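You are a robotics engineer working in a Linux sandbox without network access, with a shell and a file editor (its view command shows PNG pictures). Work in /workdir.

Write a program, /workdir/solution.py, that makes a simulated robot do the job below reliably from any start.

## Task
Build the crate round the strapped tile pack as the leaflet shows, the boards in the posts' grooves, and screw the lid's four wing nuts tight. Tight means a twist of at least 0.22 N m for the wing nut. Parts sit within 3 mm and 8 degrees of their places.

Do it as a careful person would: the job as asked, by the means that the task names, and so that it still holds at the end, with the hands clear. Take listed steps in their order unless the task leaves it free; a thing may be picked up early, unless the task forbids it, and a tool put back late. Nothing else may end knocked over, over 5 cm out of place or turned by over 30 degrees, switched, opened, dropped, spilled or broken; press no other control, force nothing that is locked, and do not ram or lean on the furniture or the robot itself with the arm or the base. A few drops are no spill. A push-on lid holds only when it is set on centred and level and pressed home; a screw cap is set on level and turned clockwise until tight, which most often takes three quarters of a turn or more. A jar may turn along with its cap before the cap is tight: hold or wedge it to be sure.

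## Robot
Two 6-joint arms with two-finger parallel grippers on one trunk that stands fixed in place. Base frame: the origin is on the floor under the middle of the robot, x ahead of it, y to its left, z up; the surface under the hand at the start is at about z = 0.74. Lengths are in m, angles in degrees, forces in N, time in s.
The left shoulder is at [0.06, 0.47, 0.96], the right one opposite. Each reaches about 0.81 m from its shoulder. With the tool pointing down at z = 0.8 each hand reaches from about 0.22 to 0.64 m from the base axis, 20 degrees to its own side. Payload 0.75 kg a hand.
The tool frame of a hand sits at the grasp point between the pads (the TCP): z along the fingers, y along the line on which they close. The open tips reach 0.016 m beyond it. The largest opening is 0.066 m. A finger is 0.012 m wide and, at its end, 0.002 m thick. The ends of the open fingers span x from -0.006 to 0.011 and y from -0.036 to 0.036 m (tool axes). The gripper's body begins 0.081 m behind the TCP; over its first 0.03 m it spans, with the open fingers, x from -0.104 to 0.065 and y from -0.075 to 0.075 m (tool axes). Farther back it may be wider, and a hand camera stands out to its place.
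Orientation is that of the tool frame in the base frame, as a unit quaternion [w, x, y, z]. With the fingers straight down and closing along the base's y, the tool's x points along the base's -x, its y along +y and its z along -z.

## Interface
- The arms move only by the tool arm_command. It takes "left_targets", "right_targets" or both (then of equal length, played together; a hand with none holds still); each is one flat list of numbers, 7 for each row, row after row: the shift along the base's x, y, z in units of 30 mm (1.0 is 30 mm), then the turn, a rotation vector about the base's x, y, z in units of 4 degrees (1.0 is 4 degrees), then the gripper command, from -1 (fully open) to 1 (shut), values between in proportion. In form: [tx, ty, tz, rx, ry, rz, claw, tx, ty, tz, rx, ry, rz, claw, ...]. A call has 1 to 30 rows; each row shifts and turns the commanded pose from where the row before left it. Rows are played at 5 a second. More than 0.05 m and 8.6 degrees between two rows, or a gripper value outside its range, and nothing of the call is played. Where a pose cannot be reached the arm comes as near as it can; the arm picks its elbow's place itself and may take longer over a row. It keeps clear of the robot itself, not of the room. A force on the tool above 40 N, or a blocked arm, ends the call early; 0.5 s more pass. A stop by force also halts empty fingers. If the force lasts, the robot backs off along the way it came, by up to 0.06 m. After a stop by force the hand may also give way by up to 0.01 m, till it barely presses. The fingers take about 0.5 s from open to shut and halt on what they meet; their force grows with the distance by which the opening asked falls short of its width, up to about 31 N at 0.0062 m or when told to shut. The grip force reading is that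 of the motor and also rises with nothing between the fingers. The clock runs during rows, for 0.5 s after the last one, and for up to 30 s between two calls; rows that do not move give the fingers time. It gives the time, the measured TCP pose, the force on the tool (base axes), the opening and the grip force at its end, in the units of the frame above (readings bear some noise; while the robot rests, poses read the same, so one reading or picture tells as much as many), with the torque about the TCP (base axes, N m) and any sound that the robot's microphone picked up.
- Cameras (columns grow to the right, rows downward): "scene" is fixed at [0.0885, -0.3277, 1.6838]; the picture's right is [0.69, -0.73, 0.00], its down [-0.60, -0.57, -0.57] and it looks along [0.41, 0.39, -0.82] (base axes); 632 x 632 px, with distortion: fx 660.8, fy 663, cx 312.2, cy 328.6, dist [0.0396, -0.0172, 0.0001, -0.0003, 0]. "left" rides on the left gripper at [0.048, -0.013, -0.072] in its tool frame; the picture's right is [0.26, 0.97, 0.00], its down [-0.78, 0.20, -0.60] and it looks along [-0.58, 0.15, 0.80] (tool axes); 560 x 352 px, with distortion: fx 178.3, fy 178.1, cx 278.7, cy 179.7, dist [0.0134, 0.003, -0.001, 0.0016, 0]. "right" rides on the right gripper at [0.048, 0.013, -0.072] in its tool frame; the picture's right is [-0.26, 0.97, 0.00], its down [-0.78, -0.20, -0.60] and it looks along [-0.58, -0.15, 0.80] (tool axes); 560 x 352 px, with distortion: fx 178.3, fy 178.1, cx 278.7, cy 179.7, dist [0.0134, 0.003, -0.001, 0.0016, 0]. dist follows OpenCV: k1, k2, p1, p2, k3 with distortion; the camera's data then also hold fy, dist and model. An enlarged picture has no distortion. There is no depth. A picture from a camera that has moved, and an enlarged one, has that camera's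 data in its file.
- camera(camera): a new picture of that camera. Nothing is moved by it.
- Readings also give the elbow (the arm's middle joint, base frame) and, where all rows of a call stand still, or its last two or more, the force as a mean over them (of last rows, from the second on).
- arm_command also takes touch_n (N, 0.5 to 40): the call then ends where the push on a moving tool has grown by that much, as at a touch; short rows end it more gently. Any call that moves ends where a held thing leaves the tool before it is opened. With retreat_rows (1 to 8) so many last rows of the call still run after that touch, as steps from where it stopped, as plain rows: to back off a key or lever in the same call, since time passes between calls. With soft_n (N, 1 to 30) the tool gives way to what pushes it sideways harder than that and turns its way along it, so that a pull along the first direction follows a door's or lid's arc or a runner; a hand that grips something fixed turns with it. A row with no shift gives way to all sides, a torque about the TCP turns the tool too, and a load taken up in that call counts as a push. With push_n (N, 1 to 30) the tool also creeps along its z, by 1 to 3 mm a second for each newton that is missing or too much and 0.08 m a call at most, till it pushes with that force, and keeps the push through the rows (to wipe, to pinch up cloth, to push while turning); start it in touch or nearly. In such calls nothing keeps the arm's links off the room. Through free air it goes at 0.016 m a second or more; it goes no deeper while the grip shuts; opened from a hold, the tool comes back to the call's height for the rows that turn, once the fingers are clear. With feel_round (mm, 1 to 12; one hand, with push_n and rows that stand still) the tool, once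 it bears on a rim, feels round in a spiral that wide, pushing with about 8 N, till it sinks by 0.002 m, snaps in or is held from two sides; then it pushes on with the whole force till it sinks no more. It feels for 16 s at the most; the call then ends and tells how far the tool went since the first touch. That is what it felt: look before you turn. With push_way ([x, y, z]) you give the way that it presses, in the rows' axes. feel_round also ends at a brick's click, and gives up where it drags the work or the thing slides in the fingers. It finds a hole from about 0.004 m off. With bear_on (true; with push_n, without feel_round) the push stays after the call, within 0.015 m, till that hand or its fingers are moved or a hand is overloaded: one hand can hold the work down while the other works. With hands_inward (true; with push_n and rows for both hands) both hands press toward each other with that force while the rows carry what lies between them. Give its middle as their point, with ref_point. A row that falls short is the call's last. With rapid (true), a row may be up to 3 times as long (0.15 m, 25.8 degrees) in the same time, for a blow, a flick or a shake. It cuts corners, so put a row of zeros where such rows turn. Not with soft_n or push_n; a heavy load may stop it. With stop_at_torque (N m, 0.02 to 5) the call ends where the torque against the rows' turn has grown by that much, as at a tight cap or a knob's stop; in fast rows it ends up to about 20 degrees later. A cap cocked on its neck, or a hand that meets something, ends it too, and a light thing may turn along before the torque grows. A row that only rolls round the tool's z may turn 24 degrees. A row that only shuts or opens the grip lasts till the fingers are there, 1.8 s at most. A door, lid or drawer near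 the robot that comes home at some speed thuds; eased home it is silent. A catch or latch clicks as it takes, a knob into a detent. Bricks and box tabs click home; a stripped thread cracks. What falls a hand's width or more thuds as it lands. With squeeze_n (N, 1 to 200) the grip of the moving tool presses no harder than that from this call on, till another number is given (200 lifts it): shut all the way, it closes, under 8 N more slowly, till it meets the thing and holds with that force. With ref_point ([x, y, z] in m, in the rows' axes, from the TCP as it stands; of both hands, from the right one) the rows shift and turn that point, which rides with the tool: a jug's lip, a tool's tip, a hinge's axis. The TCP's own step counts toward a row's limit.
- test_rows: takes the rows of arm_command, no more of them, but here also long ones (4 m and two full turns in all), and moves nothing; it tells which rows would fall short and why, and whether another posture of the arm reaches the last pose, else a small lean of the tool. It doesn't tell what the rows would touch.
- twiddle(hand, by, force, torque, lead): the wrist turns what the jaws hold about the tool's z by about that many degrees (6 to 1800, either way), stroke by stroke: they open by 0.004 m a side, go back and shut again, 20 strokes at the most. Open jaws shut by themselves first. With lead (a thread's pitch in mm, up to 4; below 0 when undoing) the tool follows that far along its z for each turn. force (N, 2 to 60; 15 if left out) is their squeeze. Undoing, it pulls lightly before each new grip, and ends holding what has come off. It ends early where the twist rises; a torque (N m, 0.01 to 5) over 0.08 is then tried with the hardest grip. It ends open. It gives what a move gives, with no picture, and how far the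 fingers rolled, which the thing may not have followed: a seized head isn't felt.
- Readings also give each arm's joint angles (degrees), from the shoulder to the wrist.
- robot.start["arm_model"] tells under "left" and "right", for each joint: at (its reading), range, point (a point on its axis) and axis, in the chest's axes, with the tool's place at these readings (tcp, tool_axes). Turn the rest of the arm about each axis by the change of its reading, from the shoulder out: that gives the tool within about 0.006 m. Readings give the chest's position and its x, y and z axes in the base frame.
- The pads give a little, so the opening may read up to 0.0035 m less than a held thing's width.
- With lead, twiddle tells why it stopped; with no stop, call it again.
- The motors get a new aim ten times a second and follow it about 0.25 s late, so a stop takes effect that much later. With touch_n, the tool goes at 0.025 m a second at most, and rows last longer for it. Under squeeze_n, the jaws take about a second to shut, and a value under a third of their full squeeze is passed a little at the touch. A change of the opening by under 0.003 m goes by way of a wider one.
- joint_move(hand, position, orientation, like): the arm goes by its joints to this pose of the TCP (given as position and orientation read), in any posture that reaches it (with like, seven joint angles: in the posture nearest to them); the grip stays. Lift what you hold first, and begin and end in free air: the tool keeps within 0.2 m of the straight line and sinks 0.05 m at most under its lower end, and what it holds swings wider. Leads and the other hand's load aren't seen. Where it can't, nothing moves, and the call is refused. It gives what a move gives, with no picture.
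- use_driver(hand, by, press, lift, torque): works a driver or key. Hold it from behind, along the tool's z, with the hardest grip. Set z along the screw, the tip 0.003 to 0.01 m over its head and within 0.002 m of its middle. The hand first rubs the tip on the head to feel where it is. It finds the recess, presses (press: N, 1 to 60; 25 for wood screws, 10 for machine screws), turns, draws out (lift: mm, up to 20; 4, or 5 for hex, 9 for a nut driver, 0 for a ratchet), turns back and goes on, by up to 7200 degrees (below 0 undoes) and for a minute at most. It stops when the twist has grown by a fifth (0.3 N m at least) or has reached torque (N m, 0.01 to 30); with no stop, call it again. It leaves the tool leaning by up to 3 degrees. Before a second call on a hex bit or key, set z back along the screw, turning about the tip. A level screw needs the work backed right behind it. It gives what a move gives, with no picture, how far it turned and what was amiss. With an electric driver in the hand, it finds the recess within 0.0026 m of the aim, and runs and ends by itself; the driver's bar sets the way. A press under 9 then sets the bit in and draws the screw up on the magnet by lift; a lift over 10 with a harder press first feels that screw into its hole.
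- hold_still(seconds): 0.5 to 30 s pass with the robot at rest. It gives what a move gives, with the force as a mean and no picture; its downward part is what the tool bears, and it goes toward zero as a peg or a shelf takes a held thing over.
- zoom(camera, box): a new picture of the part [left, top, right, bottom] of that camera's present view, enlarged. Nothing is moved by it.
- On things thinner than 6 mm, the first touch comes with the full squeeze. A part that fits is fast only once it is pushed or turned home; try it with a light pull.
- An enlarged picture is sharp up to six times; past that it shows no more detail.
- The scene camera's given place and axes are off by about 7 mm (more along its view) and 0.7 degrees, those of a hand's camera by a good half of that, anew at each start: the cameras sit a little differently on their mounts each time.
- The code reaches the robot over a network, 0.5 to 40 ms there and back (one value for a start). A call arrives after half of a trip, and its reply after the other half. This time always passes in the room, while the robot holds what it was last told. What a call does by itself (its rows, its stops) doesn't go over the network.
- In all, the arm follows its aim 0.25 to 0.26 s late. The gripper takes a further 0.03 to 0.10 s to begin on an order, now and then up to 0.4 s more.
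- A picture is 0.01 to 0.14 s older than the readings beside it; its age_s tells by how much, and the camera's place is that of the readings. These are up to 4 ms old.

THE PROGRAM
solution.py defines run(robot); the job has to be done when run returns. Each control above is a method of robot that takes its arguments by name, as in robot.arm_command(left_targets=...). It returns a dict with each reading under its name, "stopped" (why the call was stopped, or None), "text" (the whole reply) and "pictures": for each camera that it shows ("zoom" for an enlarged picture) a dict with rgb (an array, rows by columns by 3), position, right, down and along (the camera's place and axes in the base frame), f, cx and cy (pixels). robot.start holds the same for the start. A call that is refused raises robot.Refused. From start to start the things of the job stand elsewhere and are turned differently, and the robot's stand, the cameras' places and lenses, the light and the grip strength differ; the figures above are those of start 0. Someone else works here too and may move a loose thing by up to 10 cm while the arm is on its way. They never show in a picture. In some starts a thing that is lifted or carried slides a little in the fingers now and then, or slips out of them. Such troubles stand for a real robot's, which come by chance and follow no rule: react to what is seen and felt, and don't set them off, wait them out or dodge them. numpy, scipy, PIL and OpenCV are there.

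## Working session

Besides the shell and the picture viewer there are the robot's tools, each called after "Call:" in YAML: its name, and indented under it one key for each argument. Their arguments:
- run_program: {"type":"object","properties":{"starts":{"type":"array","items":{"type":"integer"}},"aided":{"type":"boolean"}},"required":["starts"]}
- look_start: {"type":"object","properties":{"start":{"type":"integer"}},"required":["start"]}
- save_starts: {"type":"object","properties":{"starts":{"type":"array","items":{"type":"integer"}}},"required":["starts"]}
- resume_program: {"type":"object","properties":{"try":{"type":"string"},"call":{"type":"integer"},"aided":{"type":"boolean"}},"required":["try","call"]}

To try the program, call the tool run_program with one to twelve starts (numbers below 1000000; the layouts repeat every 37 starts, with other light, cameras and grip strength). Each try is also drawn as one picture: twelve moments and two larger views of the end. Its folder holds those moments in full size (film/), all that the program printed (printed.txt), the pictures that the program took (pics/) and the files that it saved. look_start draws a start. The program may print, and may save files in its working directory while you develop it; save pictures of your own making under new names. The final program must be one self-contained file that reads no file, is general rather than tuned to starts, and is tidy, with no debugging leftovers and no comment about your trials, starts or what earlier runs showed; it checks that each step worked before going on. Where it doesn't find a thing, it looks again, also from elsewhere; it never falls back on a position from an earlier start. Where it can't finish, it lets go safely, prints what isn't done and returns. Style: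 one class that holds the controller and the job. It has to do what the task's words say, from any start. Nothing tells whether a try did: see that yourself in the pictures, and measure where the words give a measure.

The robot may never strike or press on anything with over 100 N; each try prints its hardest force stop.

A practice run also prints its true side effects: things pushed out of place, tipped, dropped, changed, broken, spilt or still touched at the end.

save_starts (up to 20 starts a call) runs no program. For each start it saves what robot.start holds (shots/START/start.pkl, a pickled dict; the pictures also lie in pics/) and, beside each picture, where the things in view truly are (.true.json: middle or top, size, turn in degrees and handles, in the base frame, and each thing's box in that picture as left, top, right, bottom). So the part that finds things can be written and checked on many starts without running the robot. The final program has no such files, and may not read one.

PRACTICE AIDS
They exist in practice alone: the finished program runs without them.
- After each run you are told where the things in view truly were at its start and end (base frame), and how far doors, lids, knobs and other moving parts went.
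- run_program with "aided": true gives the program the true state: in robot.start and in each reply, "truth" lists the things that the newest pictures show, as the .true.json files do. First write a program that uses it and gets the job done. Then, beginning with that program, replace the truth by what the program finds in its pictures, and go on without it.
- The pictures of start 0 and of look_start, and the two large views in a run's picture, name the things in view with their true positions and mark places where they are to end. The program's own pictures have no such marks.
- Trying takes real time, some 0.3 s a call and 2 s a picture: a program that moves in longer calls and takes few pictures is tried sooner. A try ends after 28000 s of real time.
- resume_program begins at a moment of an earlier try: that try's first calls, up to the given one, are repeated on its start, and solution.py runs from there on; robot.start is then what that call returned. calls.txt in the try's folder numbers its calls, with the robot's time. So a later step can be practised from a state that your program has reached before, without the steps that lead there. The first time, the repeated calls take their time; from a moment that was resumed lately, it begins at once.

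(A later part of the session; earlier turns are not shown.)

View /workdir/dev/a.png

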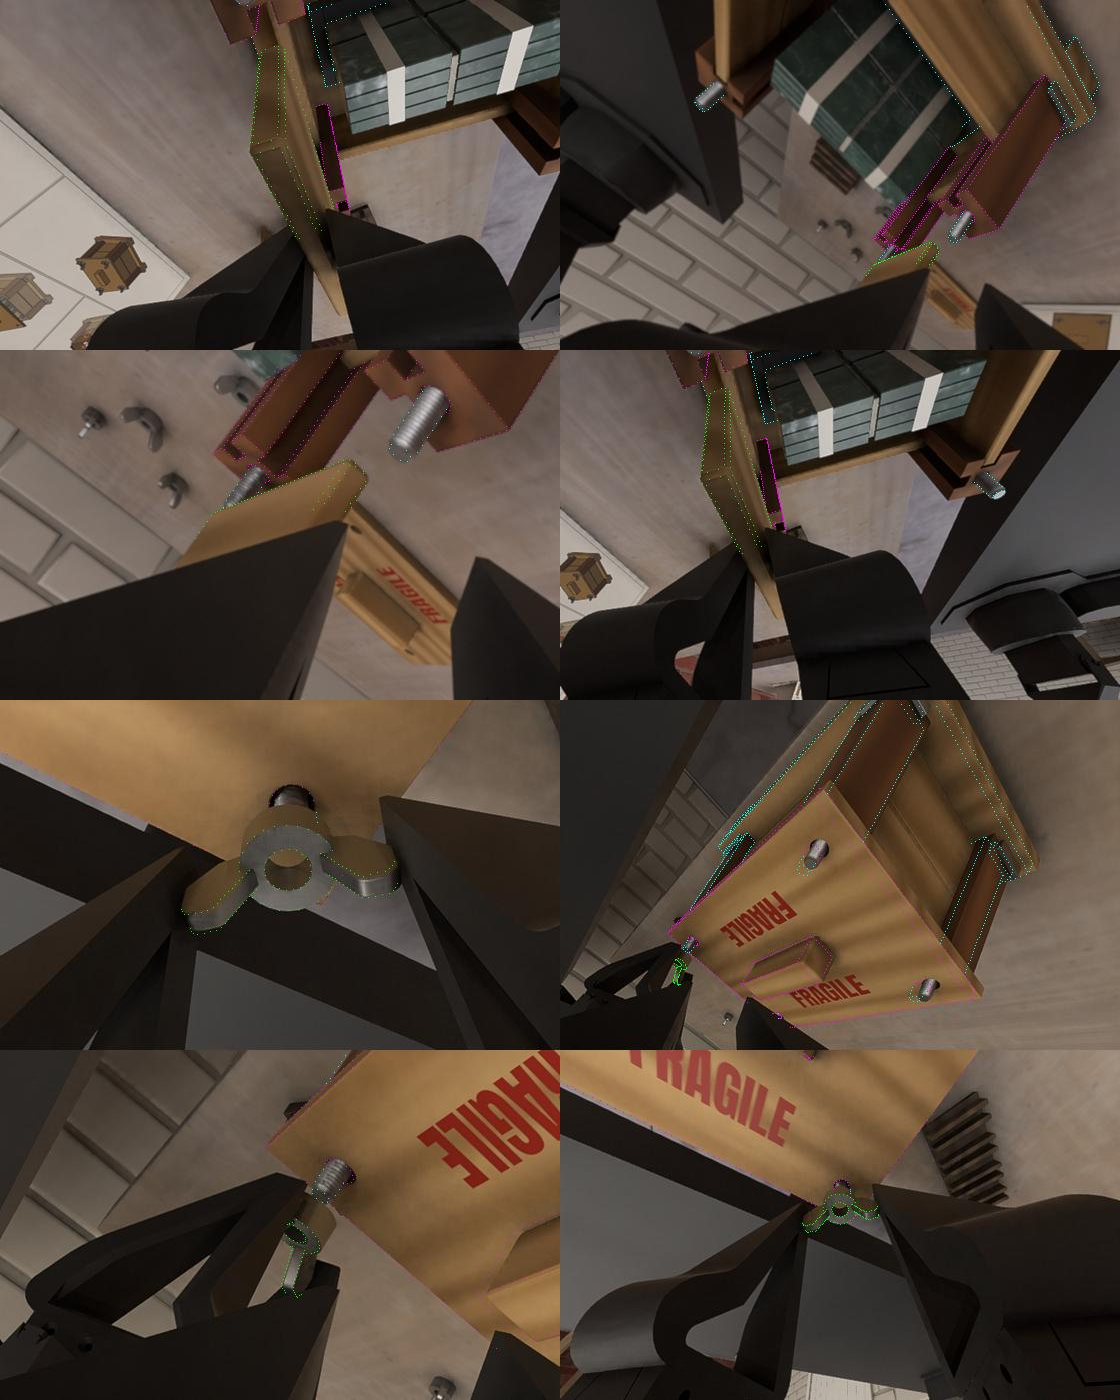

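```bash
cd /workdir; wc -l src/*.py; cat src/a_geometry.py src/b_shapes.py
```

```text
  174 src/a_geometry.py
  161 src/b_shapes.py
  317 src/c_vision.py
  165 src/d_room.py
  234 src/e_control.py
  202 src/f_look.py
  298 src/g_handle.py
  215 src/h_job.py
 1766 total
"""Builds the tile crate with two soft arms, guided by the hand cameras."""
import functools
import itertools
from types import SimpleNamespace as Record

import cv2
import numpy as np
from scipy.sparse import coo_matrix, csgraph

MM = 0.001
DEG = np.pi / 180
UP = np.array([0.0, 0.0, 1.0])
TABLE = 0.74
HANDS = ("left", "right")
WORK_AREA = np.array([[0.15, -0.7], [0.88, 0.78]])

SHOULDER = {"left": np.array([0.06, 0.47, 0.96]), "right": np.array([0.06, -0.47, 0.96])}
JOINT_SIGNS = {"left": np.array([-1, 1, 1, -1, 1, -1]), "right": np.ones(6)}
UPPER_ARM, FOREARM, HAND_LENGTH, ARM_BEND = 0.30585, 0.3, 0.1997, np.arctan2(0.05955, 0.3)
JOINT_LOW = np.array([-150, -95, 28, -120, 15, -166]) * DEG
JOINT_HIGH = np.array([150, 66, 165, 120, 120, 166]) * DEG


# ---------------------------------------------------------------- poses and arm kinematics

def rotation(vector):
    return cv2.Rodrigues(np.asarray(vector, float))[0]


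def rotation_vector(R):
    """Rotation vector of R, exact also for very small turns."""
    v = np.array([R[2, 1] - R[1, 2], R[0, 2] - R[2, 0], R[1, 0] - R[0, 1]]) / 2
    return v if np.linalg.norm(v) < 1e-3 and np.trace(R) > 0 else cv2.Rodrigues(R)[0].ravel()


def turn_y(a):
    c, s = np.cos(a), np.sin(a)
    return np.array([[c, 0, s], [0, 1, 0], [-s, 0, c]])


def turn_z(a):
    c, s = np.cos(a), np.sin(a)
    return np.array([[c, -s, 0], [s, c, 0], [0, 0, 1]])


def pose(place=(0, 0, 0), R=None):
    T = np.eye(4)
    T[:3, 3] = place
    if R is not None:
        T[:3, :3] = R
    return T


def inverse(T):
    return pose(-T[:3, :3].T @ T[:3, 3], T[:3, :3].T)


def apply(T, points):
    return np.asarray(points) @ T[:3, :3].T + T[:3, 3]


def raised(T, height):
    return pose(UP * height) @ T


def on_table(x, y, yaw):
    return pose([x, y, TABLE], turn_z(yaw))


def yaw_of(T):
    return np.arctan2(T[1, 0], T[0, 0])


def levelled(T, foot=0.0):
    """The pose set upright, that high above the table."""
    return raised(on_table(*T[:2, 3], yaw_of(T)), foot)


def wrapped(angle, period=2 * np.pi):
    return (angle + period / 2) % period - period / 2


def unit(v):
    return v / np.linalg.norm(v)


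def small_pose(x):
    return pose(x[:3], rotation(x[3:]))


def pose_change(T):
    return np.r_[T[:3, 3], rotation_vector(T[:3, :3])]


def between(A, B, share):
    turn = rotation_vector(B[:3, :3] @ A[:3, :3].T)
    return pose(A[:3, 3] + (B[:3, 3] - A[:3, 3]) * share, rotation(turn * share) @ A[:3, :3])


def apart(A, B):
    """Distance and angle between two poses."""
    x = pose_change(inverse(A) @ B)
    return np.linalg.norm(x[:3]), np.linalg.norm(x[3:])


def pointing(place, heading, tilt):
    """Tool pose whose fingers point down, leaning by tilt toward the heading."""
    return pose(place, turn_z(heading) @ turn_y(np.pi - tilt))


def arm_chain(stand, q):
    """Tool pose, elbow, wrist and the six joint axes of the arm whose shoulder has the pose stand."""
    waist = stand[:3, :3] @ turn_z(q[0])
    elbow = stand[:3, 3] + (waist @ turn_y(q[1] + ARM_BEND))[:, 2] * UPPER_ARM
    forearm = waist @ turn_y(q[1] + q[2])
    wrist = elbow + forearm[:, 2] * FOREARM
    rolled = forearm @ turn_z(q[3])
    R = rolled @ turn_y(q[4]) @ turn_z(q[5])
    axes = np.array([waist[:, 2], waist[:, 1], waist[:, 1], forearm[:, 2], rolled[:, 1], R[:, 2]])
    return pose(wrist + R[:, 2] * HAND_LENGTH, R), elbow, wrist, axes


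def tool_at(stand, q):
    return arm_chain(stand, q)[0]


def joints_for(stand, T):
    """Elbow-up joint angles for the tool pose T; the arm is stretched toward a pose that is too far."""
    T = inverse(stand) @ T
    wrist = T[:3, 3] - HAND_LENGTH * T[:3, 2]
    d = min(max(np.linalg.norm(wrist), 0.02), UPPER_ARM + FOREARM - 1e-6)
    lean = np.arctan2(np.hypot(wrist[0], wrist[1]), wrist[2])
    waist = np.arctan2(wrist[1], wrist[0])
    shoulder = lean - np.arccos((UPPER_ARM ** 2 + d * d - FOREARM ** 2) / (2 * UPPER_ARM * d)) - ARM_BEND
    pitch = lean + np.arccos((FOREARM ** 2 + d * d - UPPER_ARM ** 2) / (2 * FOREARM * d))
    M = (turn_z(waist) @ turn_y(pitch)).T @ T[:3, :3]
    return np.array([waist, shoulder, pitch - shoulder, np.arctan2(M[1, 2], M[0, 2]),
                     np.arctan2(np.hypot(M[0, 2], M[1, 2]), M[2, 2]), np.arctan2(M[2, 1], -M[2, 0])])


def within_reach(q):
    return bool(((q > JOINT_LOW) & (q < JOINT_HIGH)).all())


def sag_and_play(q):
    """How far each joint hangs behind its aim by weight, and how far friction lets it stop to either side of that."""
    T, elbow, wrist, _ = arm_chain(pose(), q)
    at_elbow, at_wrist, at_tool = np.array([elbow, wrist, T[:3, 3]]) @ turn_z(q[0])[:, 0]
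    sag = [0, -2.5 * at_wrist - 0.6 * (at_tool - at_wrist), -1.3 * (at_wrist - at_elbow) - 0.5 * (at_tool - at_wrist), 0, 0, 0]
    return np.array(sag) * DEG, np.array([0.14, 0.6 + abs(at_wrist), 0.4, 0.14, 0.28, 0.13]) * DEG


def reading_pose(reply, hand):
    w, *v = reply[hand + "_orientation"]
    return pose(reply[hand + "_position"], rotation(unit(np.array(v)) * 2 * np.arctan2(np.linalg.norm(v), w)))


def reading_joints(reply, hand):
    """Joint angles that agree best with both the angles and the tool pose of a reply."""
    q = np.delete(reply[hand + "_joint angles"], 2) * DEG * JOINT_SIGNS[hand]
    (T, elbow, wrist, axes), read = arm_chain(pose(SHOULDER[hand]), q), reading_pose(reply, hand)
    levers = T[:3, 3] - np.array([SHOULDER[hand]] * 2 + [elbow] + [wrist] * 3)
    slopes = np.vstack([10 * np.cross(axes, levers).T, axes.T, np.eye(6)])
    errors = np.r_[10 * (read - T)[:3, 3], rotation_vector(read[:3, :3] @ T[:3, :3].T), np.zeros(6)]
    return q + np.linalg.lstsq(slopes, errors, rcond=None)[0]


def claw_for(gap):
    return float(np.clip(1 - 2 * gap / 0.066, -1, 1))


def picture_pose(picture):
    u, _, vt = np.linalg.svd(np.array([picture["right"], picture["down"], picture["along"]]).T)
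    return pose(picture["position"], u @ vt)


# ---------------------------------------------------------------- shapes of the parts (given in mm)

def rectangle(x0, x1, y0, y1):
    return [(x0, y0), (x1, y0), (x1, y1), (x0, y1)]


def prism(corners, z0, z1):
    """Edges of an upright prism."""
    sides = list(zip(corners, corners[1:] + corners[:1]))
    return [(*a, z, *b, z) for a, b in sides for z in (z0, z1)] + [(*a, z0, *a, z1) for a in corners]


def circle(x, y, z, radius, count=16):
    """A level circle as short tangents."""
    angles = np.arange(count) * 2 * np.pi / count
    return [(x + radius * c + 0.1 * s, y + radius * s - 0.1 * c, z, x + radius * c - 0.1 * s, y + radius * s + 0.1 * c, z)
            for c, s in zip(np.cos(angles), np.sin(angles))]


def solid(x0, x1, y0, y1, z0, z1):
    return min(x0, x1), min(y0, y1), min(z0, z1), max(x0, x1), max(y0, y1), max(z0, z1)


def box_corners(low, high):
    return np.array(list(itertools.product(*zip(low, high))))


def measured(points, tangents, solids, rods):
    low, high = solids[:, :3].min(0), solids[:, 3:].max(0)
    return Record(points=points, tangents=tangents, solids=solids, rods=rods, low=low, high=high,
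                  centre=(low + high) / 2, radius=np.linalg.norm(high - low) / 2, corners=box_corners(low, high))


def make_shape(edges, solids, spacing, rods=()):
    """Points along the edges with their directions, the solid boxes, and upright cylinders (x, y, z0, z1, r)."""
    edges = np.array(edges, float) * MM
    span = edges[:, 3:] - edges[:, :3]
    length = np.linalg.norm(span, axis=1)
    counts = np.maximum(1, np.round(length / (spacing * MM))).astype(int)
    index = np.repeat(np.arange(len(edges)), counts)
    share = np.concatenate([(np.arange(n) + 0.5) / n for n in counts])
    return measured(edges[index, :3] + span[index] * share[:, None], (span / length[:, None])[index],
                    np.array(solids, float) * MM, np.array(rods, float).reshape(-1, 5) * MM)


def joined(things):
    """One shape from things that stand square to each other; the first one gives the rods."""
    boxes = [apply(thing.T, thing.shape.solids.reshape(-1, 2, 3)) for thing in things]
    return measured(np.vstack([apply(thing.T, thing.shape.points) for thing in things]),
                    np.vstack([thing.shape.tangents @ thing.T[:3, :3].T for thing in things]),
                    np.vstack([np.c_[box.min(1), box.max(1)] for box in boxes]), things[0].shape.rods)


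def base_shape():
    edges = (prism(rectangle(-100, 100, -80, 80), 16.5, 27.9) + prism(rectangle(-58.5, 58.5, -21, 21), 28, 43.8)
             + prism(rectangle(-50.7, 50.7, -13.1, 13.1), 28, 43.8))
    solids, rods = [solid(-100, 100, -80, 80, 16.5, 27.9)], []
    for a in (-1, 1):
        edges += prism(rectangle(a * 59.6, a * 92.3, -79.8, 79.8), 0, 16.5)
        solids += [solid(a * 59.6, a * 92.3, -79.8, 79.8, 0, 16.5), solid(-58.5, 58.5, a * 13.1, a * 21, 27, 43.8),
                   solid(a * 50.7, a * 58.5, -21, 21, 27, 43.8)]
        for b in (-1, 1):
            x, y = 75 * a, 55 * b
            bracket = [(-8, 15.7), (15.7, 15.7), (15.7, -8), (18.4, -8), (18.4, 18.4), (-8, 18.4)]
            edges += prism([(x + a * u, y + b * v) for u, v in bracket], 28, 35.5) + circle(x, y, 151, 3, 8)
            solids += [solid(x - 2.6, x + 2.6, y - 2.6, y + 2.6, 28, 150.9),
                       solid(x - 8 * a, x + 18.4 * a, y + 15.7 * b, y + 18.4 * b, 27, 35.5),
                       solid(x + 15.7 * a, x + 18.4 * a, y - 8 * b, y + 18.4 * b, 27, 35.5)]
            rods.append((x, y, 28, 149, 3.7))
    return make_shape(edges, solids, 3, rods)


def post_shape():
    """The grooves are in the +x and +y faces."""
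    corners = [(-15, -15), (15, -15), (15, -4.6), (8, -4.6), (8, 4.6), (15, 4.6),
               (15, 15), (4.6, 15), (4.6, 8), (-4.6, 8), (-4.6, 15), (-15, 15)]
    edges = prism(corners, 0, 104) + circle(0, 0, 104, 4.5) + circle(0, 0, 0, 4.5)
    return make_shape(edges, [solid(-15, 8, -15, 8, 0, 104), solid(-15, 15, -15, -4.6, 0, 104),
                              solid(-15, -4.6, -15, 15, 0, 104), solid(4.6, 15, 4.6, 15, 0, 104)], 2.5)


def notches_shape():
    """The edges on a post's top that tell its four sides apart."""
    ends = [(15, -4.6, 8, -4.6), (8, -4.6, 8, 4.6), (8, 4.6, 15, 4.6), (-15, -4.6, -15, 4.6)]
    edges = [edge for x0, y0, x1, y1 in ends for edge in ((x0, y0, 104, x1, y1, 104), (y0, x0, 104, y1, x1, 104))]
    return make_shape(edges, [solid(-15, 15, -15, 15, 102, 104)], 1)


def board_shape(length, chamfer=1.2):
    low, high = np.array([-length / 2, -4, 0]), np.array([length / 2, 4, 52])
    edges, solids = [], []
    for inset in chamfer * (1 - np.eye(3)):
        corners = box_corners(low + inset, high - inset)
        edges += [(*a, *b) for a, b in itertools.combinations(corners, 2) if (a != b).sum() == 1 and inset[a != b] > 0]
        solids.append((*corners[0], *corners[-1]))
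    return make_shape(edges, solids, 2.5)


def rack_shape():
    """The stretch of a rack that holds one board."""
    solids = [solid(-30, 30, -20, 20, 0, 8), solid(-30, 30, -10.6, -4.6, 0, 22), solid(-30, 30, 4.6, 10.6, 0, 22)]
    return make_shape(prism(rectangle(-30, 30, -20, 20), 0, 8), solids, 4)


def pack_shape():
    edges = prism(rectangle(-49.3, 49.3, -11.7, 11.7), 0, 99.7)
    for x in (-30, -22, 22, 30):
        edges += [(x, -12, 100, x, 12, 100), (x, -12, 0, x, -12, 100), (x, 12, 0, x, 12, 100)]
    return make_shape(edges, [solid(-49.3, 49.3, -11.7, 11.7, 0, 99.7)], 3)


def lid_shape():
    edges = prism(rectangle(-94.8, 94.8, -74.8, 74.8), 0.2, 7.9) + prism(rectangle(-34.5, 34.5, -10.8, 10.8), 8, 31.7)
    for x, y in itertools.product((-75, 75), (-55, 55)):
        edges += circle(x, y, 8, 4.9)
    return make_shape(edges, [solid(-94.8, 94.8, -74.8, 74.8, 0.2, 7.9), solid(-34.5, 34.5, -10.8, 10.8, 7, 31.7)], 3)


def nut_shape():
    """The wings stand out along x."""
    edges, solids = circle(0, 0, 8.5, 4.25, 20) + circle(0, 0, 8.5, 8.9, 28), [solid(-6.3, 6.3, -6.3, 6.3, 0, 8.4)]
    wing = [(6.3, 8.5), (12.5, 19.7), (17, 19.7), (19, 16), (19, 10)]
    for a in (-1, 1):
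        edges += [(a * x0, y, z0, a * x1, y, z1) for (x0, z0), (x1, z1) in zip(wing, wing[1:]) for y in (-2.1, 2.1)]
        edges += [(a * 19, -2.1, 16, a * 19, 2.1, 16)]
        solids += [solid(a * 6.4, a * 12.5, -2.1, 2.1, 3, 9.5), solid(a * 12.5, a * 17, -2.1, 2.1, 7, 19.7),
                   solid(a * 10, a * 19, -2.1, 2.1, 9, 15), solid(-3, 3, 0, a * 8.3, 0, 8.4)]
    return make_shape(edges, solids, 1.2)


def leaflet_shape():
    def on_face(y, up):
        return up * 0.52, y, up * 0.854

    edges = [(*on_face(-y, up), *on_face(y, up)) for y, up in ((211, 1), (203, 96), (203, 184), (203, 271), (211, 301))]
    edges += [(*on_face(y, 0), *on_face(y, 301)) for y in (-211, 211)]
    return make_shape(edges, [solid(up * 0.52 + 2, 313 - up * 0.52, -210, 210, 0, up * 0.854) for up in range(10, 299, 16)], 8)


def plate_shape():
    """The robot's own plate, which carries the arms, in the base frame."""
    return make_shape([(180, -600, 835, 180, 600, 835)], [solid(0, 181, -600, 600, 760, 836)], 100)


@functools.lru_cache(maxsize=None)
def gripper_shape(opening):
    """The gripper in the tool's axes, with the fingers that many mm apart."""
    profile = [(16, -3, 8, 2), (8, -6, 9, 6), (0, -9, 10, 10), (-10, -14, 12.5, 15), (-20, -19, 15, 20),
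               (-30, -24, 18, 25), (-42, -31, 27, 28), (-56, -31, 27, 28), (-73, -25, 19, 28)]
    levels = np.r_[np.arange(16, -32, -4), -37, -44, -56, -73]
    x0, x1, thick = (np.interp(-levels, [-row[0] for row in profile], [row[k] for row in profile]) for k in (1, 2, 3))
    solids = [solid(x0[k], x1[k], side * opening / 2, side * (opening / 2 + thick[k]), levels[k], levels[k - 1])
              for k in range(1, len(levels)) for side in (-1, 1)]
    edges = [edge for box in solids for edge in prism(rectangle(box[0], box[3], box[1], box[4]), box[2], box[5])[1:8:2]]
    body = [solid(-26, 18, -75, 75, -100, -73), solid(15, 66, -25, 25, -95, -73), solid(-43, 20, -32, 32, -230, -100),
            solid(-116, -40, -28, 28, -140, -97)]
    for x0, y0, z0, x1, y1, z1 in body:
        edges += prism(rectangle(x0, x1, y0, y1), z0, z1) + [(x, y0, z1, x, y1, z1) for x in np.arange(x0 + 11, x1, 11)]
    return make_shape(edges, solids + body, 7)
```

```bash
cd /workdir; cat src/c_vision.py src/d_room.py
```

```text
# ---------------------------------------------------------------- fitting shapes to pictures

def make_view(picture, camera, screens=(), doubt=None):
    """An undistorted picture with its gradients, the camera's pose and its doubt, and the things that hide parts of it."""
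    lab = cv2.cvtColor(picture["rgb"].astype(np.float32) / 255, cv2.COLOR_RGB2Lab)
    gx, gy = gradients(lab)
    return Record(rgb=picture["rgb"], lab=lab, gx=gx, gy=gy, camera=camera, doubt=doubt, screens=list(screens),
                  focal=picture["f"], middle=np.array([picture["cx"], picture["cy"]]), size=np.array(lab.shape[1::-1]))


def gradients(lab):
    smooth = cv2.GaussianBlur(lab, (0, 0), 0.6)
    return cv2.Sobel(smooth, -1, 1, 0, scale=1 / 8), cv2.Sobel(smooth, -1, 0, 1, scale=1 / 8)


def pixels(view, points):
    """Pixels of points that are given in the camera's axes."""
    return view.middle + view.focal * points[..., :2] / np.maximum(points[..., 2:], 1e-3)


def blocked(points, eye, solids, shrink):
    """Which sight lines from the eye to the points pass through one of the boxes."""
    ray = points - eye
    ray[np.abs(ray) < 1e-9] = 1e-9
    t0 = (solids[None, :, :3] + shrink - eye) / ray[:, None]
    t1 = (solids[None, :, 3:] - shrink - eye) / ray[:, None]
    near, far = np.minimum(t0, t1).max(2), np.maximum(t0, t1).min(2)
    return ((near < far) & (near < 1) & (near > 0)).any(1)


def outline(shape, eye):
    """Edge points and directions of a shape, with the flanks of its cylinders as seen from the eye."""
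    points, tangents = [shape.points], [shape.tangents]
    for x, y, z0, z1, radius in shape.rods:
        way = eye[:2] - [x, y]
        flank = np.arccos(min(radius / np.hypot(*way), 1))
        heights = np.arange(z1 - MM, z0, -2.5 * MM)
        for a in np.arctan2(way[1], way[0]) + np.array([-flank, flank]):
            points.append(np.c_[np.tile([x + radius * np.cos(a), y + radius * np.sin(a)], (len(heights), 1)), heights])
            tangents.append(np.tile(UP, (len(heights), 1)))
    return np.vstack(points), np.vstack(tangents)


def seen_edges(view, shape, T, others=()):
    """The edge points of a shape at T that the view shows: their places, pixels and normals in the picture."""
    M = inverse(view.camera) @ T
    eye = inverse(M)[:3, 3]
    points, tangents = outline(shape, eye)
    local = apply(M, points)
    uv = pixels(view, local)
    along = pixels(view, local + tangents @ M[:3, :3].T * 1e-4) - uv
    length = np.linalg.norm(along, axis=1) + 1e-12
    keep = (local[:, 2] > 0.01) & (uv > 2).all(1) & (uv < view.size - 3).all(1)
    keep &= length * local[:, 2] > 0.15e-4 * view.focal
    keep[keep] = ~blocked(points[keep], eye, shape.solids, 0.15 * MM)
    for other in itertools.chain(view.screens, others):
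        N = inverse(other.T) @ T
        start, end = apply(N, eye), apply(N, shape.centre)
        share = np.clip((other.shape.centre - start) @ (end - start) / ((end - start) @ (end - start)), 0, 1)
        if np.linalg.norm(start + share * (end - start) - other.shape.centre) < other.shape.radius + shape.radius:
            keep[keep] = ~blocked(apply(N, points[keep]), start, other.shape.solids, 0.0)
    normals = np.c_[-along[:, 1], along[:, 0]] / length[:, None]
    return Record(points=points[keep], local=local[keep], uv=uv[keep], normals=normals[keep], R=M[:3, :3])


def edge_peaks(view, seen, reach):
    """Offsets and strengths of the picture's edges along the normals of the seen points."""
    steps = np.arange(-reach - 1, reach + 2)
    grid = (seen.uv[:, None] + seen.normals[:, None] * steps[None, :, None]).astype(np.float32)
    gx, gy = (cv2.remap(g, grid, None, cv2.INTER_LINEAR) for g in (view.gx, view.gy))
    nx, ny = seen.normals[:, 0, None, None], seen.normals[:, 1, None, None]
    across, along = np.linalg.norm(gx * nx + gy * ny, axis=2), np.linalg.norm(gy * nx - gx * ny, axis=2)
    before, here, after = across[:, :-2], across[:, 1:-1], across[:, 2:]
    peak = (here >= before) & (here > after)
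    offsets = steps[1:-1] + np.where(peak, 0.5 * (before - after) / np.minimum(before - 2 * here + after, -1e-6), 0)
    strength = np.maximum(here - 1.5 * along[:, 1:-1], 0) * peak
    return offsets, strength ** 2 / (strength ** 2 + 4)


def edge_matches(view, thing, others, reach):
    """The edges within reach of a thing's outline, and how the outline moves with the thing and with the camera."""
    seen = seen_edges(view, thing.shape, thing.T, others)
    if not len(seen.points):
        return None
    n, local = seen.normals, seen.local
    slope = np.c_[n, -(n * local[:, :2]).sum(1) / local[:, 2]] * view.focal / local[:, 2:]
    own, scale = slope @ seen.R, view.focal / np.median(local[:, 2])
    width = int(np.clip(np.ceil(reach * scale), 2, 40))
    offset, strength = edge_peaks(view, seen, width)
    levers, facing = seen.points - thing.shape.centre, own[:, :2] ** 2 / (own ** 2).sum(1, keepdims=True)
    return Record(by_thing=np.c_[own, np.cross(levers, own)], offset=offset, strength=strength,
                  sides=np.c_[facing * (levers[:, :2] > 0), facing * (levers[:, :2] < 0)],
                  by_camera=-np.c_[slope, np.cross(local, slope)], width=width, blur=max(0.8, 0.25 * MM * scale))


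def fit_things(views, things, reaches=(4, 2, 1, 0.6), others=()):
    """Moves things, and the cameras that are in doubt, until the things' edges lie on those of the views.

    A thing's spread is how far it may lie from where it was: three shifts and three turns about its middle, in its own
    axes. Each fit has the pose, the count of its edge points in view, the share of them that were found (score), that
    share on its weakest side, and the information matrix.
    """
    fits = [Record(shape=thing.shape, T=thing.T) for thing in things]
    views = [Record(**vars(view)) for view in views]
    doubt = next((view.doubt for view in views if view.doubt is not None), np.ones(6))
    stiffness = 1 / np.concatenate([thing.spread for thing in things] + [doubt]) ** 2
    moved = np.zeros(len(stiffness))
    for reach in reaches:
        matches = []
        for view, (k, fit) in itertools.product(views, enumerate(fits)):
            match = edge_matches(view, fit, [*others, *fits[:k], *fits[k + 1:]], reach * MM)
            if match:
                match.thing, match.J = k, np.zeros((len(match.offset), len(moved)))
                match.J[:, 6 * k:6 * k + 6] = match.by_thing
                match.J[:, -6:] = match.by_camera * (view.doubt is not None)
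                matches.append(match)
        x = np.zeros(len(moved))
        for narrowing in np.geomspace(0.6, 0.15, 6):
            information, pull = np.diag(stiffness), -stiffness * moved
            for m in matches:
                sigma = max(0.5, m.width * narrowing)
                weight = m.strength * np.exp(-(m.offset - (m.J @ x)[:, None]) ** 2 / (2 * sigma ** 2))
                total = weight.sum(1)
                trust = total / (total + 0.3) / (4 * sigma ** 2)
                information += m.J.T @ (m.J * trust[:, None])
                pull += m.J.T @ (trust * (weight * m.offset).sum(1) / (total + 1e-9))
            x = np.linalg.solve(information, pull)
        moved += x
        for fit, step in zip(fits, x.reshape(-1, 6)):
            fit.T = fit.T @ pose(fit.shape.centre) @ small_pose(step) @ pose(-fit.shape.centre)
        for view in views:
            view.camera = view.camera @ small_pose(x[-6:] * (view.doubt is not None))
    for k, fit in enumerate(fits):
        own = [m for m in matches if m.thing == k]
        found = np.concatenate([[], *((m.strength * np.exp(-(m.offset - (m.J @ x)[:, None]) ** 2 / (2 * m.blur ** 2))).max(1) for m in own)])
        sides = np.vstack([np.zeros((0, 4)), *(m.sides for m in own)])
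        fit.count, fit.score, fit.weakest = len(found), found.sum() / max(len(found), 1), (found @ sides / (sides.sum(0) + 1)).min()
        fit.information, fit.views = information[6 * k:6 * k + 6, 6 * k:6 * k + 6], views
    return fits


def fit_shape(views, shape, T, spread, reaches=(4, 2, 1, 0.6), others=()):
    return fit_things(views, [Record(shape=shape, T=T, spread=spread)], reaches, others)[0]


def spread_of(shift, height, tilt, yaw):
    """A spread from mm and degrees."""
    return np.array([shift * MM, shift * MM, height * MM, tilt * DEG, tilt * DEG, yaw * DEG])


def edge_layers(gx, gy, blur):
    """For eight directions, how much more edge there is near each pixel than round about."""
    layers, xx, xy, yy = [], (gx * gx).sum(2), (gx * gy).sum(2), (gy * gy).sum(2)
    for k in range(8):
        c, s = np.float32(np.cos(k * np.pi / 8)), np.float32(np.sin(k * np.pi / 8))
        across = np.clip(c * c * xx + 2 * c * s * xy + s * s * yy, 0, xx + yy)
        g = np.maximum(np.sqrt(across) - 1.5 * np.sqrt(xx + yy - across), 0)
        edge = cv2.GaussianBlur(cv2.dilate(g * g / (g * g + 9), np.ones((3, 3))), (0, 0), blur)
        layers.append(edge - 0.7 * cv2.blur(edge, (31, 31)))
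    return np.array(layers)


def layer_of(normals):
    return np.round(np.arctan2(normals[:, 1], normals[:, 0]) / (np.pi / 8)).astype(int) % 8


def slid_poses(view, shape, T, radius, others=(), count=3):
    """The poses, turned about the camera by up to radius pixels, at which the shape lies best on the picture."""
    seen = seen_edges(view, shape, T, others)
    if not len(seen.points):
        return []
    layers = np.pad(edge_layers(view.gx, view.gy, 2.0), ((0, 0), (radius, radius), (radius, radius)))
    votes = np.zeros((2 * radius + 1,) * 2, np.float32)
    for (u, v), k in zip(np.round(seen.uv).astype(int), layer_of(seen.normals)):
        votes += layers[k, v:v + 2 * radius + 1, u:u + 2 * radius + 1]
    rows, columns = np.nonzero(votes == cv2.dilate(votes, np.ones((9, 9))))
    start, poses = seen.uv.mean(0) - view.middle, []
    for i in np.argsort(-votes[rows, columns])[:count]:
        end = start + [columns[i] - radius, rows[i] - radius]
        turn = np.cross(unit(np.r_[start, view.focal]), unit(np.r_[end, view.focal]))
        poses.append(view.camera @ pose(R=rotation(turn)) @ inverse(view.camera) @ T)
    return poses


# ---------------------------------------------------------------- searching pictures for parts

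def make_kind(shape, number, period, cell, least, colour=None, spots=(), foot=0.0, heading=0.0):
    """A kind of part: how many there are, the turn after which it looks the same, and how it is recognised.

    cell is the grain of the search in mm, least the lowest score that counts, spots are places of the given colour.
    """
    return Record(shape=shape, number=number, period=period * DEG, cell=cell * MM, least=least, colour=colour,
                  spots=np.array(spots, float).reshape(-1, 3) * MM, foot=foot * MM, heading=heading)


KINDS = {
    "base": make_kind(base_shape(), 1, 180, 2.5, 0.45, "wood", [(0, 50, 28), (0, -50, 28)]),
    "leaflet": make_kind(leaflet_shape(), 1, 60, 5, 0.35),
    "lid": make_kind(lid_shape(), 1, 180, 2.5, 0.45, "wood", [(60, 0, 8), (-60, 0, 8)]),
    "pack": make_kind(pack_shape(), 1, 180, 1.5, 0.4, "green", [(12, 0, 100), (-12, 0, 100)]),
    "post": make_kind(post_shape(), 4, 360, 1, 0.45, "wood", [(-9, -9, 104), (10, -10, 104), (-10, 10, 104)]),
    "long board": make_kind(board_shape(132), 4, 180, 1.3, 0.33, "wood", [(x, 0, 52) for x in (-58, -20, 20, 58)], 8),
    "short board": make_kind(board_shape(92), 4, 180, 1.3, 0.33, "wood", [(x, 0, 52) for x in (-38, 0, 38)], 8),
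    "nut": make_kind(nut_shape(), 4, 180, 0.9, 0.3, "grey", [(0, 0, 8.5), (0, 6, 8.5), (0, -6, 8.5)]),
}
BASE, RACK, PLATE, NOTCHES = KINDS["base"].shape, rack_shape(), plate_shape(), notches_shape()
CRATE = make_shape(prism(rectangle(-100, 100, -80, 80), 0, 170), [solid(-100, 100, -80, 80, 0, 170)], 10)


def colour_mask(lab, colour):
    richness = np.hypot(lab[..., 1], lab[..., 2]) / (lab[..., 0] + 16)
    if colour == "wood":
        return (richness > 0.24) & (lab[..., 2] > lab[..., 1])
    return lab[..., 1] < -1 if colour == "green" else richness < 0.27


def top_edges(shape, cell):
    """The level edges that show from above, thinned out, as points and normals for each of the main heights."""
    p, boxes = shape.points[:, None], shape.solids
    under = ((p[..., :2] > boxes[:, :2] - 0.5 * MM) & (p[..., :2] < boxes[:, 3:5] + 0.5 * MM)).all(2)
    keep = (np.abs(shape.tangents[:, 2]) < 0.01) & ~(under & (boxes[:, 5] > p[..., 2] + 2 * MM)).any(1)
    points, normals = shape.points[keep], shape.tangents[keep] @ turn_z(np.pi / 2)
    levels = np.round(points[:, 2] / (2 * cell))
    heights, counts = np.unique(levels, return_counts=True)
    stride = int(np.ceil(len(points) / 90))
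    return [(points[levels == z][::stride], normals[levels == z][::stride]) for z in heights[counts > 0.1 * len(points)]]


def from_above(view, image, height, low, cell, size):
    """What the picture shows of a level plane, on a grid whose columns and rows run along x and y."""
    M = inverse(view.camera)
    K = np.array([[view.focal, 0, view.middle[0]], [0, view.focal, view.middle[1]], [0, 0, 1]])
    H = K @ np.c_[M[:3, :2] * cell, apply(M, [*low, height])]
    return cv2.warpPerspective(image, H, size, flags=cv2.INTER_LINEAR | cv2.WARP_INVERSE_MAP)


def likely_poses(view, kind, area, taken=(), count=8):
    """The places and turns on the table, within an area (low and high corner), where the view looks most like the kind."""
    shape, cell, z = kind.shape, kind.cell, TABLE + kind.foot
    rays = np.c_[(box_corners((0, 0), view.size) - view.middle) / view.focal, np.ones(4)] @ view.camera[:3, :3].T
    spots = view.camera[:2, 3] + rays[:, :2] * (view.camera[2, 3] - z) / np.maximum(-rays[:, 2:], 0.05)
    low, high = np.maximum(area[0], spots.min(0) - 0.05), np.minimum(area[1], spots.max(0) + 0.05)
    if (high - low).min() < 4 * cell:
        return []
    border = int(np.hypot(*np.maximum(shape.high, -shape.low)[:2]) / cell) + 2
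    columns, rows = ((high - low) / cell).astype(int).tolist()
    grid = (low - border * cell, cell, (columns + 2 * border, rows + 2 * border))
    shrink = cell * view.focal / np.linalg.norm(view.camera[:3, 3] - [*(low + high) / 2, z])
    lab = cv2.GaussianBlur(view.lab, (0, 0), max(0.3, 0.4 * shrink))

    def shifted(image, points):
        return [image[..., v:v + rows:2, u:u + columns:2] for u, v in np.round(points[:, :2] / cell).astype(int) + border]

    templates = []
    for points, normals in top_edges(shape, cell):
        inside = cv2.erode(from_above(view, np.ones(lab.shape[:2], np.uint8), z + points[0, 2], *grid), np.ones((7, 7)))
        gx, gy = (g * inside[..., None] for g in gradients(from_above(view, lab, z + points[0, 2], *grid)))
        templates.append((points, normals, edge_layers(gx, gy, 1.0)))
    free = np.ones(grid[2][::-1], np.uint8)
    if kind.colour:
        painted = colour_mask(from_above(view, lab, z + kind.spots[0, 2], *grid), kind.colour)
        free = cv2.dilate(painted.astype(np.uint8), np.ones((3, 3)))
    for thing in taken:
        footprint = (apply(thing.T, thing.shape.corners)[:, :2] - grid[0]) / cell
        cv2.fillConvexPoly(free, cv2.convexHull(footprint.astype(np.int32)), 0)
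    yaws = kind.heading + np.linspace(-0.5, 0.5, int(kind.period * border / 2.5), endpoint=False) * kind.period
    best, best_yaw = np.zeros((2, (rows + 1) // 2, (columns + 1) // 2), np.float32)
    for yaw in yaws:
        R, votes = turn_z(yaw).T, np.zeros_like(best)
        for points, normals, layers in templates:
            for piece, k in zip(shifted(layers, points @ R), layer_of(normals @ R)):
                votes += piece[k]
        for piece in shifted(free, kind.spots @ R):
            votes *= piece
        best_yaw[votes > best] = yaw
        best = np.maximum(best, votes)
    floor = max(0.4 * best.max(), 0.1 * sum(len(points) for points, _, _ in templates))
    v, u = np.nonzero((best == cv2.dilate(best, np.ones((7, 7)))) & (best > floor))
    return [raised(on_table(*(low + 2 * cell * np.array([u[i], v[i]])), best_yaw[v[i], u[i]]), kind.foot)
            for i in np.argsort(-best[v, u])[:count]]


def overlapping(a, b):
    """Whether the middle or an end of one thing lies over the footprint of the other."""
    for one, other in ((a, b), (b, a)):
        probes = one.shape.centre + np.outer([-0.3, 0, 0.3], [one.shape.high[0] - one.shape.low[0], 0, 0])
        p = apply(inverse(other.T) @ one.T, probes)[:, :2]
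        if ((p > other.shape.low[:2] - 4 * MM) & (p < other.shape.high[:2] + 4 * MM)).all(1).any():
            return True
    return False


def find_parts(view, kind, number, area, known=(), slack=1.0):
    """Up to that many places, apart from the known things, where a part of the kind may stand; the likeliest first.

    slack widens the heights and tilts allowed, for cameras whose poses are less sure.
    """
    spread, grain = spread_of(8, 1.5 * slack, 0.4 * slack, 8), kind.cell / MM
    fits = [fit_shape([view], kind.shape, T, spread, (3 * grain * slack, 3 * grain, 2 * grain, grain, 0.6), known)
            for T in likely_poses(view, kind, area, known, number + 3)]
    chosen, size = [], len(kind.shape.points)
    for fit in sorted(fits, key=lambda fit: -fit.score * fit.count / (fit.count + 0.1 * size)):
        if fit.score > 0.7 * kind.least and fit.count > 0.15 * size and not any(overlapping(fit, other) for other in [*known, *chosen]):
            chosen.append(fit)
    return chosen[:number]


def closest_fit(view, kind, T, others, reaches):
    """The fit of a part that stands at about T or, if it is a post, is turned from there by quarter turns."""
    fit = fit_shape([view], kind.shape, T, spread_of(4, 1, 0.5, 4), reaches, others)
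    if kind is KINDS["post"]:
        turns = [fit.T @ pose(R=turn_z(k * np.pi / 2)) for k in range(4)]
        T = max(turns, key=lambda T: fit_shape([view], NOTCHES, T, spread_of(0.2, 0.2, 0.1, 0.3), (0.6,), others).score)
        fit = fit_shape([view], kind.shape, T, spread_of(2, 1, 0.5, 2), reaches[-2:], others)
    return fit


# ---------------------------------------------------------------- room to move, holds and seats

MAP_CORNER, MAP_SIZE = np.array([0.0, -0.9]), (1100, 1800)
TIGHT, ROOMY, WIDE = (2, 1.5), (4, 2), (16, 18)
HAND_BALLS = np.array([(0, -30, -20), (0, 30, -20), (0, -50, -85), (0, 50, -85), (40, 0, -85), (-85, 0, -118),
                       (-10, 0, -130), (-10, 0, -190)]) * MM
PAD = np.array([2, 0, 8]) * MM
RELEASE = 7 * MM
STROKE = np.array([-75, 145]) * DEG
TWIST = 0.35
CAMERA_DOUBT = spread_of(2, 2, 0.4, 0.4)


def height_map(things, margins):
    """The height of what stands on each square millimetre of the table, grown sideways and upward by the margins."""
    heights, pieces = np.full(MAP_SIZE, TABLE, np.float32), []
    for thing in things:
        pieces += [(apply(thing.T, box_corners(box[:3], box[3:])), margins[0]) for box in thing.shape.solids]
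        pieces += [(apply(thing.T, [(x, y, z1)] * 2), margins[0] + r / MM) for x, y, _, z1, r in thing.shape.rods]
    for corners, margin in sorted(pieces, key=lambda piece: piece[0][:, 2].max()):
        hull = cv2.convexHull(np.round((corners[:, :2] - MAP_CORNER) / MM).astype(np.int32)[:, ::-1].copy())
        cv2.fillConvexPoly(heights, hull, float(corners[:, 2].max()))
        cv2.polylines(heights, [hull], True, float(corners[:, 2].max()), int(2 * margin))
    return heights + margins[1] * MM


def room_map(things, front):
    """How far each square millimetre of the table is from the things and from the line x = front."""
    free = height_map(things, (1, 0)) < TABLE + MM
    free[:int((front - MAP_CORNER[0]) / MM)] = False
    return cv2.distanceTransform(free.astype(np.uint8), cv2.DIST_L2, 5) * MM


def looked_up(chart, points):
    cells = np.clip(np.round((points[..., :2] - MAP_CORNER) / MM).astype(int), 0, np.array(MAP_SIZE) - 1)
    return chart[cells[..., 0], cells[..., 1]]


def rise_to_clear(heights, points):
    """How far the points have to rise to be above the map; less than zero where they are."""
    return float((looked_up(heights, points) - points[:, 2]).max())


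def spread_on_table(places, points):
    """Where points lie that ride on things at the given places (x, y, yaw)."""
    x, y, yaw = np.moveaxis(places, -1, 0)[..., None]
    c, s = np.cos(yaw), np.sin(yaw)
    return np.stack([x + c * points[:, 0] - s * points[:, 1], y + s * points[:, 0] + c * points[:, 1]], axis=-1)


def footprint(shape, spacing=0.016):
    """Points all over the patch of table that a shape covers."""
    return np.array(list(itertools.product(*(np.linspace(low, high, int((high - low) / spacing) + 2)
                                             for low, high in zip(shape.low[:2], shape.high[:2])))))


def cheapest_paths(tolls, start):
    """Costs from the start to all cells of a grid with a toll for each cell, and the cell before each on the way."""
    cells, links = np.arange(tolls.size).reshape(tolls.shape), []
    for step in list(itertools.product((-1, 0, 1), repeat=tolls.ndim))[:3 ** tolls.ndim // 2]:
        a, b = (cells[tuple(slice(max(way * d, 0), n + min(way * d, 0)) for d, n in zip(step, tolls.shape))].ravel() for way in (1, -1))
        costs = (tolls.flat[a] + tolls.flat[b]) / 2 * np.linalg.norm(step)
        links.append(np.array([costs, a, b])[:, costs < np.inf])
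    costs, a, b = np.hstack(links)
    graph = coo_matrix((costs, (a.astype(int), b.astype(int))), (tolls.size,) * 2)
    return csgraph.dijkstra(graph, directed=False, indices=start, return_predecessors=True)


def without(things, *left_out):
    return [thing for thing in things if not any(thing is other for other in left_out)]


def arm_points(stand, q, gap, load=None):
    """Points on the gripper, on the underside of the forearm, and on a load that is given in the tool's axes."""
    T, elbow, wrist, axes = arm_chain(stand, q)
    forearm = np.linspace(wrist, elbow, 12)[:, None] + np.outer([-0.03, 0, 0.03], axes[1]) - 0.04 * UP
    points = gripper_shape(round(gap / MM)).points
    return np.vstack([apply(T, points if load is None else np.vstack([points, load])), forearm.reshape(-1, 3)])


def arm_balls(stand, q):
    """Middles of balls, 4 cm in radius, that cover an arm from the elbow on."""
    T, elbow, wrist, _ = arm_chain(stand, q)
    return np.vstack([apply(T, HAND_BALLS), np.linspace(wrist, elbow, 6)])


def room_between(balls, others):
    return np.linalg.norm(balls[:, None] - others, axis=2).min() - 0.08


def make_holds(places, headings, width, opening, heavy=False):
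    """Ways to hold a part: the tool's pose in the part's axes, leaning about the line on which the fingers close."""
    return [Record(G=pointing(np.array(place) * MM, heading * DEG, tilt * DEG) @ pose(-PAD), width=width * MM,
                   opening=opening * MM, tilt=tilt, heavy=heavy, square=None,
                   cost=abs(tilt) / 30 + (tilt / 45) ** 2 + abs(place[0]) / 25 + 0.3 * (tilt < 0))
            for place in places for heading in headings for tilt in range(-60, 61, 10)]


def aslant(hold, angle):
    """A hold that leans sideways by some degrees, for a part that is too far for the square one."""
    G = raised(hold.G @ pose(PAD, rotation([angle * DEG, 0, 0])) @ pose(-PAD), min(abs(angle) * 0.3, 4) * MM)
    return Record(G=G, width=hold.width, opening=hold.opening + abs(angle) * 0.35 * MM, tilt=hold.tilt, heavy=hold.heavy,
                  square=hold, cost=hold.cost + abs(angle) / 4)


HOLDS = {
    "pack": make_holds([(0, 0, 82)], (0, 180), 23.5, 42, heavy=True),
    "post": make_holds([(0, 0, 87)], (0, 90, 180, 270), 30, 46),
    "long board": make_holds([(x, 0, 41) for x in (-40, -20, 0, 20, 40)], (0, 180), 8, 24),
    "short board": make_holds([(x, 0, 41) for x in (-24, -12, 0, 12, 24)], (0, 180), 8, 24),
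    "lid": make_holds([(0, 0, 22)], (0, 180), 21.6, 40),
    "nut": (make_holds([(0, -1, 13)], [90], 38, 52) + make_holds([(0, 1, 13)], [270], 38, 52)
            + make_holds([(-15.5, 0, 16.5), (15.5, 0, 16.5)], (0, 180), 4.2, 26)),
}
CORNERS = [(-75, -55), (75, -55), (75, 55), (-75, 55)]
ROD_HOLDS = [Record(G=pointing(np.array([*corner, 130]) * MM, heading * DEG, tilt * DEG) @ pose(-PAD), width=7.4 * MM,
                    opening=28 * MM, heavy=False, square=None, cost=tilt / 60, corner=(corner[0] * MM, corner[1] * MM))
             for corner in CORNERS for heading in range(0, 360, 20) for tilt in range(0, 61, 15)]


FEET = {name: np.array(points) * MM for name, points in {
    "pack": [(-49, 0, 0), (49, 0, 0)], "post": [(0, 0, 0)], "long board": [(-64, 0, 0), (64, 0, 0)],
    "short board": [(-44, 0, 0), (44, 0, 0)], "lid": [(-75, -55, 0), (75, -55, 0), (75, 55, 0), (-75, 55, 0)], "nut": [(0, 0, 0)]}.items()}


def easiest_first(ways):
    return sorted((way for way in ways if way.cost < np.inf), key=lambda way: way.cost)


def gripping(arm, hold):
    return arm.gap > 1.2 * MM and abs(arm.gap - hold.width + MM) < 3.5 * MM


def burdened(arm):
    return arm.held is not None and arm.hold.heavy


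def centred(grip, hold):
    """A part's pose in the tool's axes, once the closing fingers have squared it up between them."""
    normal = grip[:3, :3] @ hold.G[:3, 1]
    squared = pose(PAD) @ pose(R=rotation(np.cross(normal, [0, 1, 0]))) @ pose(-PAD) @ grip
    return pose([0, -apply(squared, hold.G[:3, 3])[1], 0]) @ squared


def make_seat(kind, place, yaws, mouth, play, hover=18, fall=0, bite=2.5):
    """A part's place in the crate, in mm.

    mouth is the height at which the part begins to be guided, bite how far below that it surely is, play how far off it
    may come to the mouth, and fall how far it may slide down by itself.
    """
    return Record(kind=kind, poses=[pose(np.array(place) * MM, turn_z(yaw * DEG)) for yaw in yaws],
                  mouth=mouth * MM, play=play * MM, hover=hover * MM, fall=fall * MM, bite=bite * MM)


STEPS = [
    ("the tile pack", [make_seat("pack", (0, 0, 28), (0, 180), 44, 1.3)]),
    ("the posts", [make_seat("post", (*corner, 28), [90 * k], 151, 0.9) for k, corner in enumerate(CORNERS)]),
    *((name, [make_seat("short board", (x, 0, z), (90, 270), 132, 1.0, 30, 55) for x in (-75, 75)]
       + [make_seat("long board", (0, y, z), (0, 180), 132, 1.0, 30, 55) for y in (-55, 55)])
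      for name, z in (("the lower boards", 28), ("the upper boards", 80))),
    ("the lid", [make_seat("lid", (0, 0, 132), (0, 180), 151, 1.0)]),
    ("the wing nuts", [make_seat("nut", (*corner, 140), range(0, 360, 15), 151, 0.8, bite=1.6) for corner in CORNERS]),
]
```

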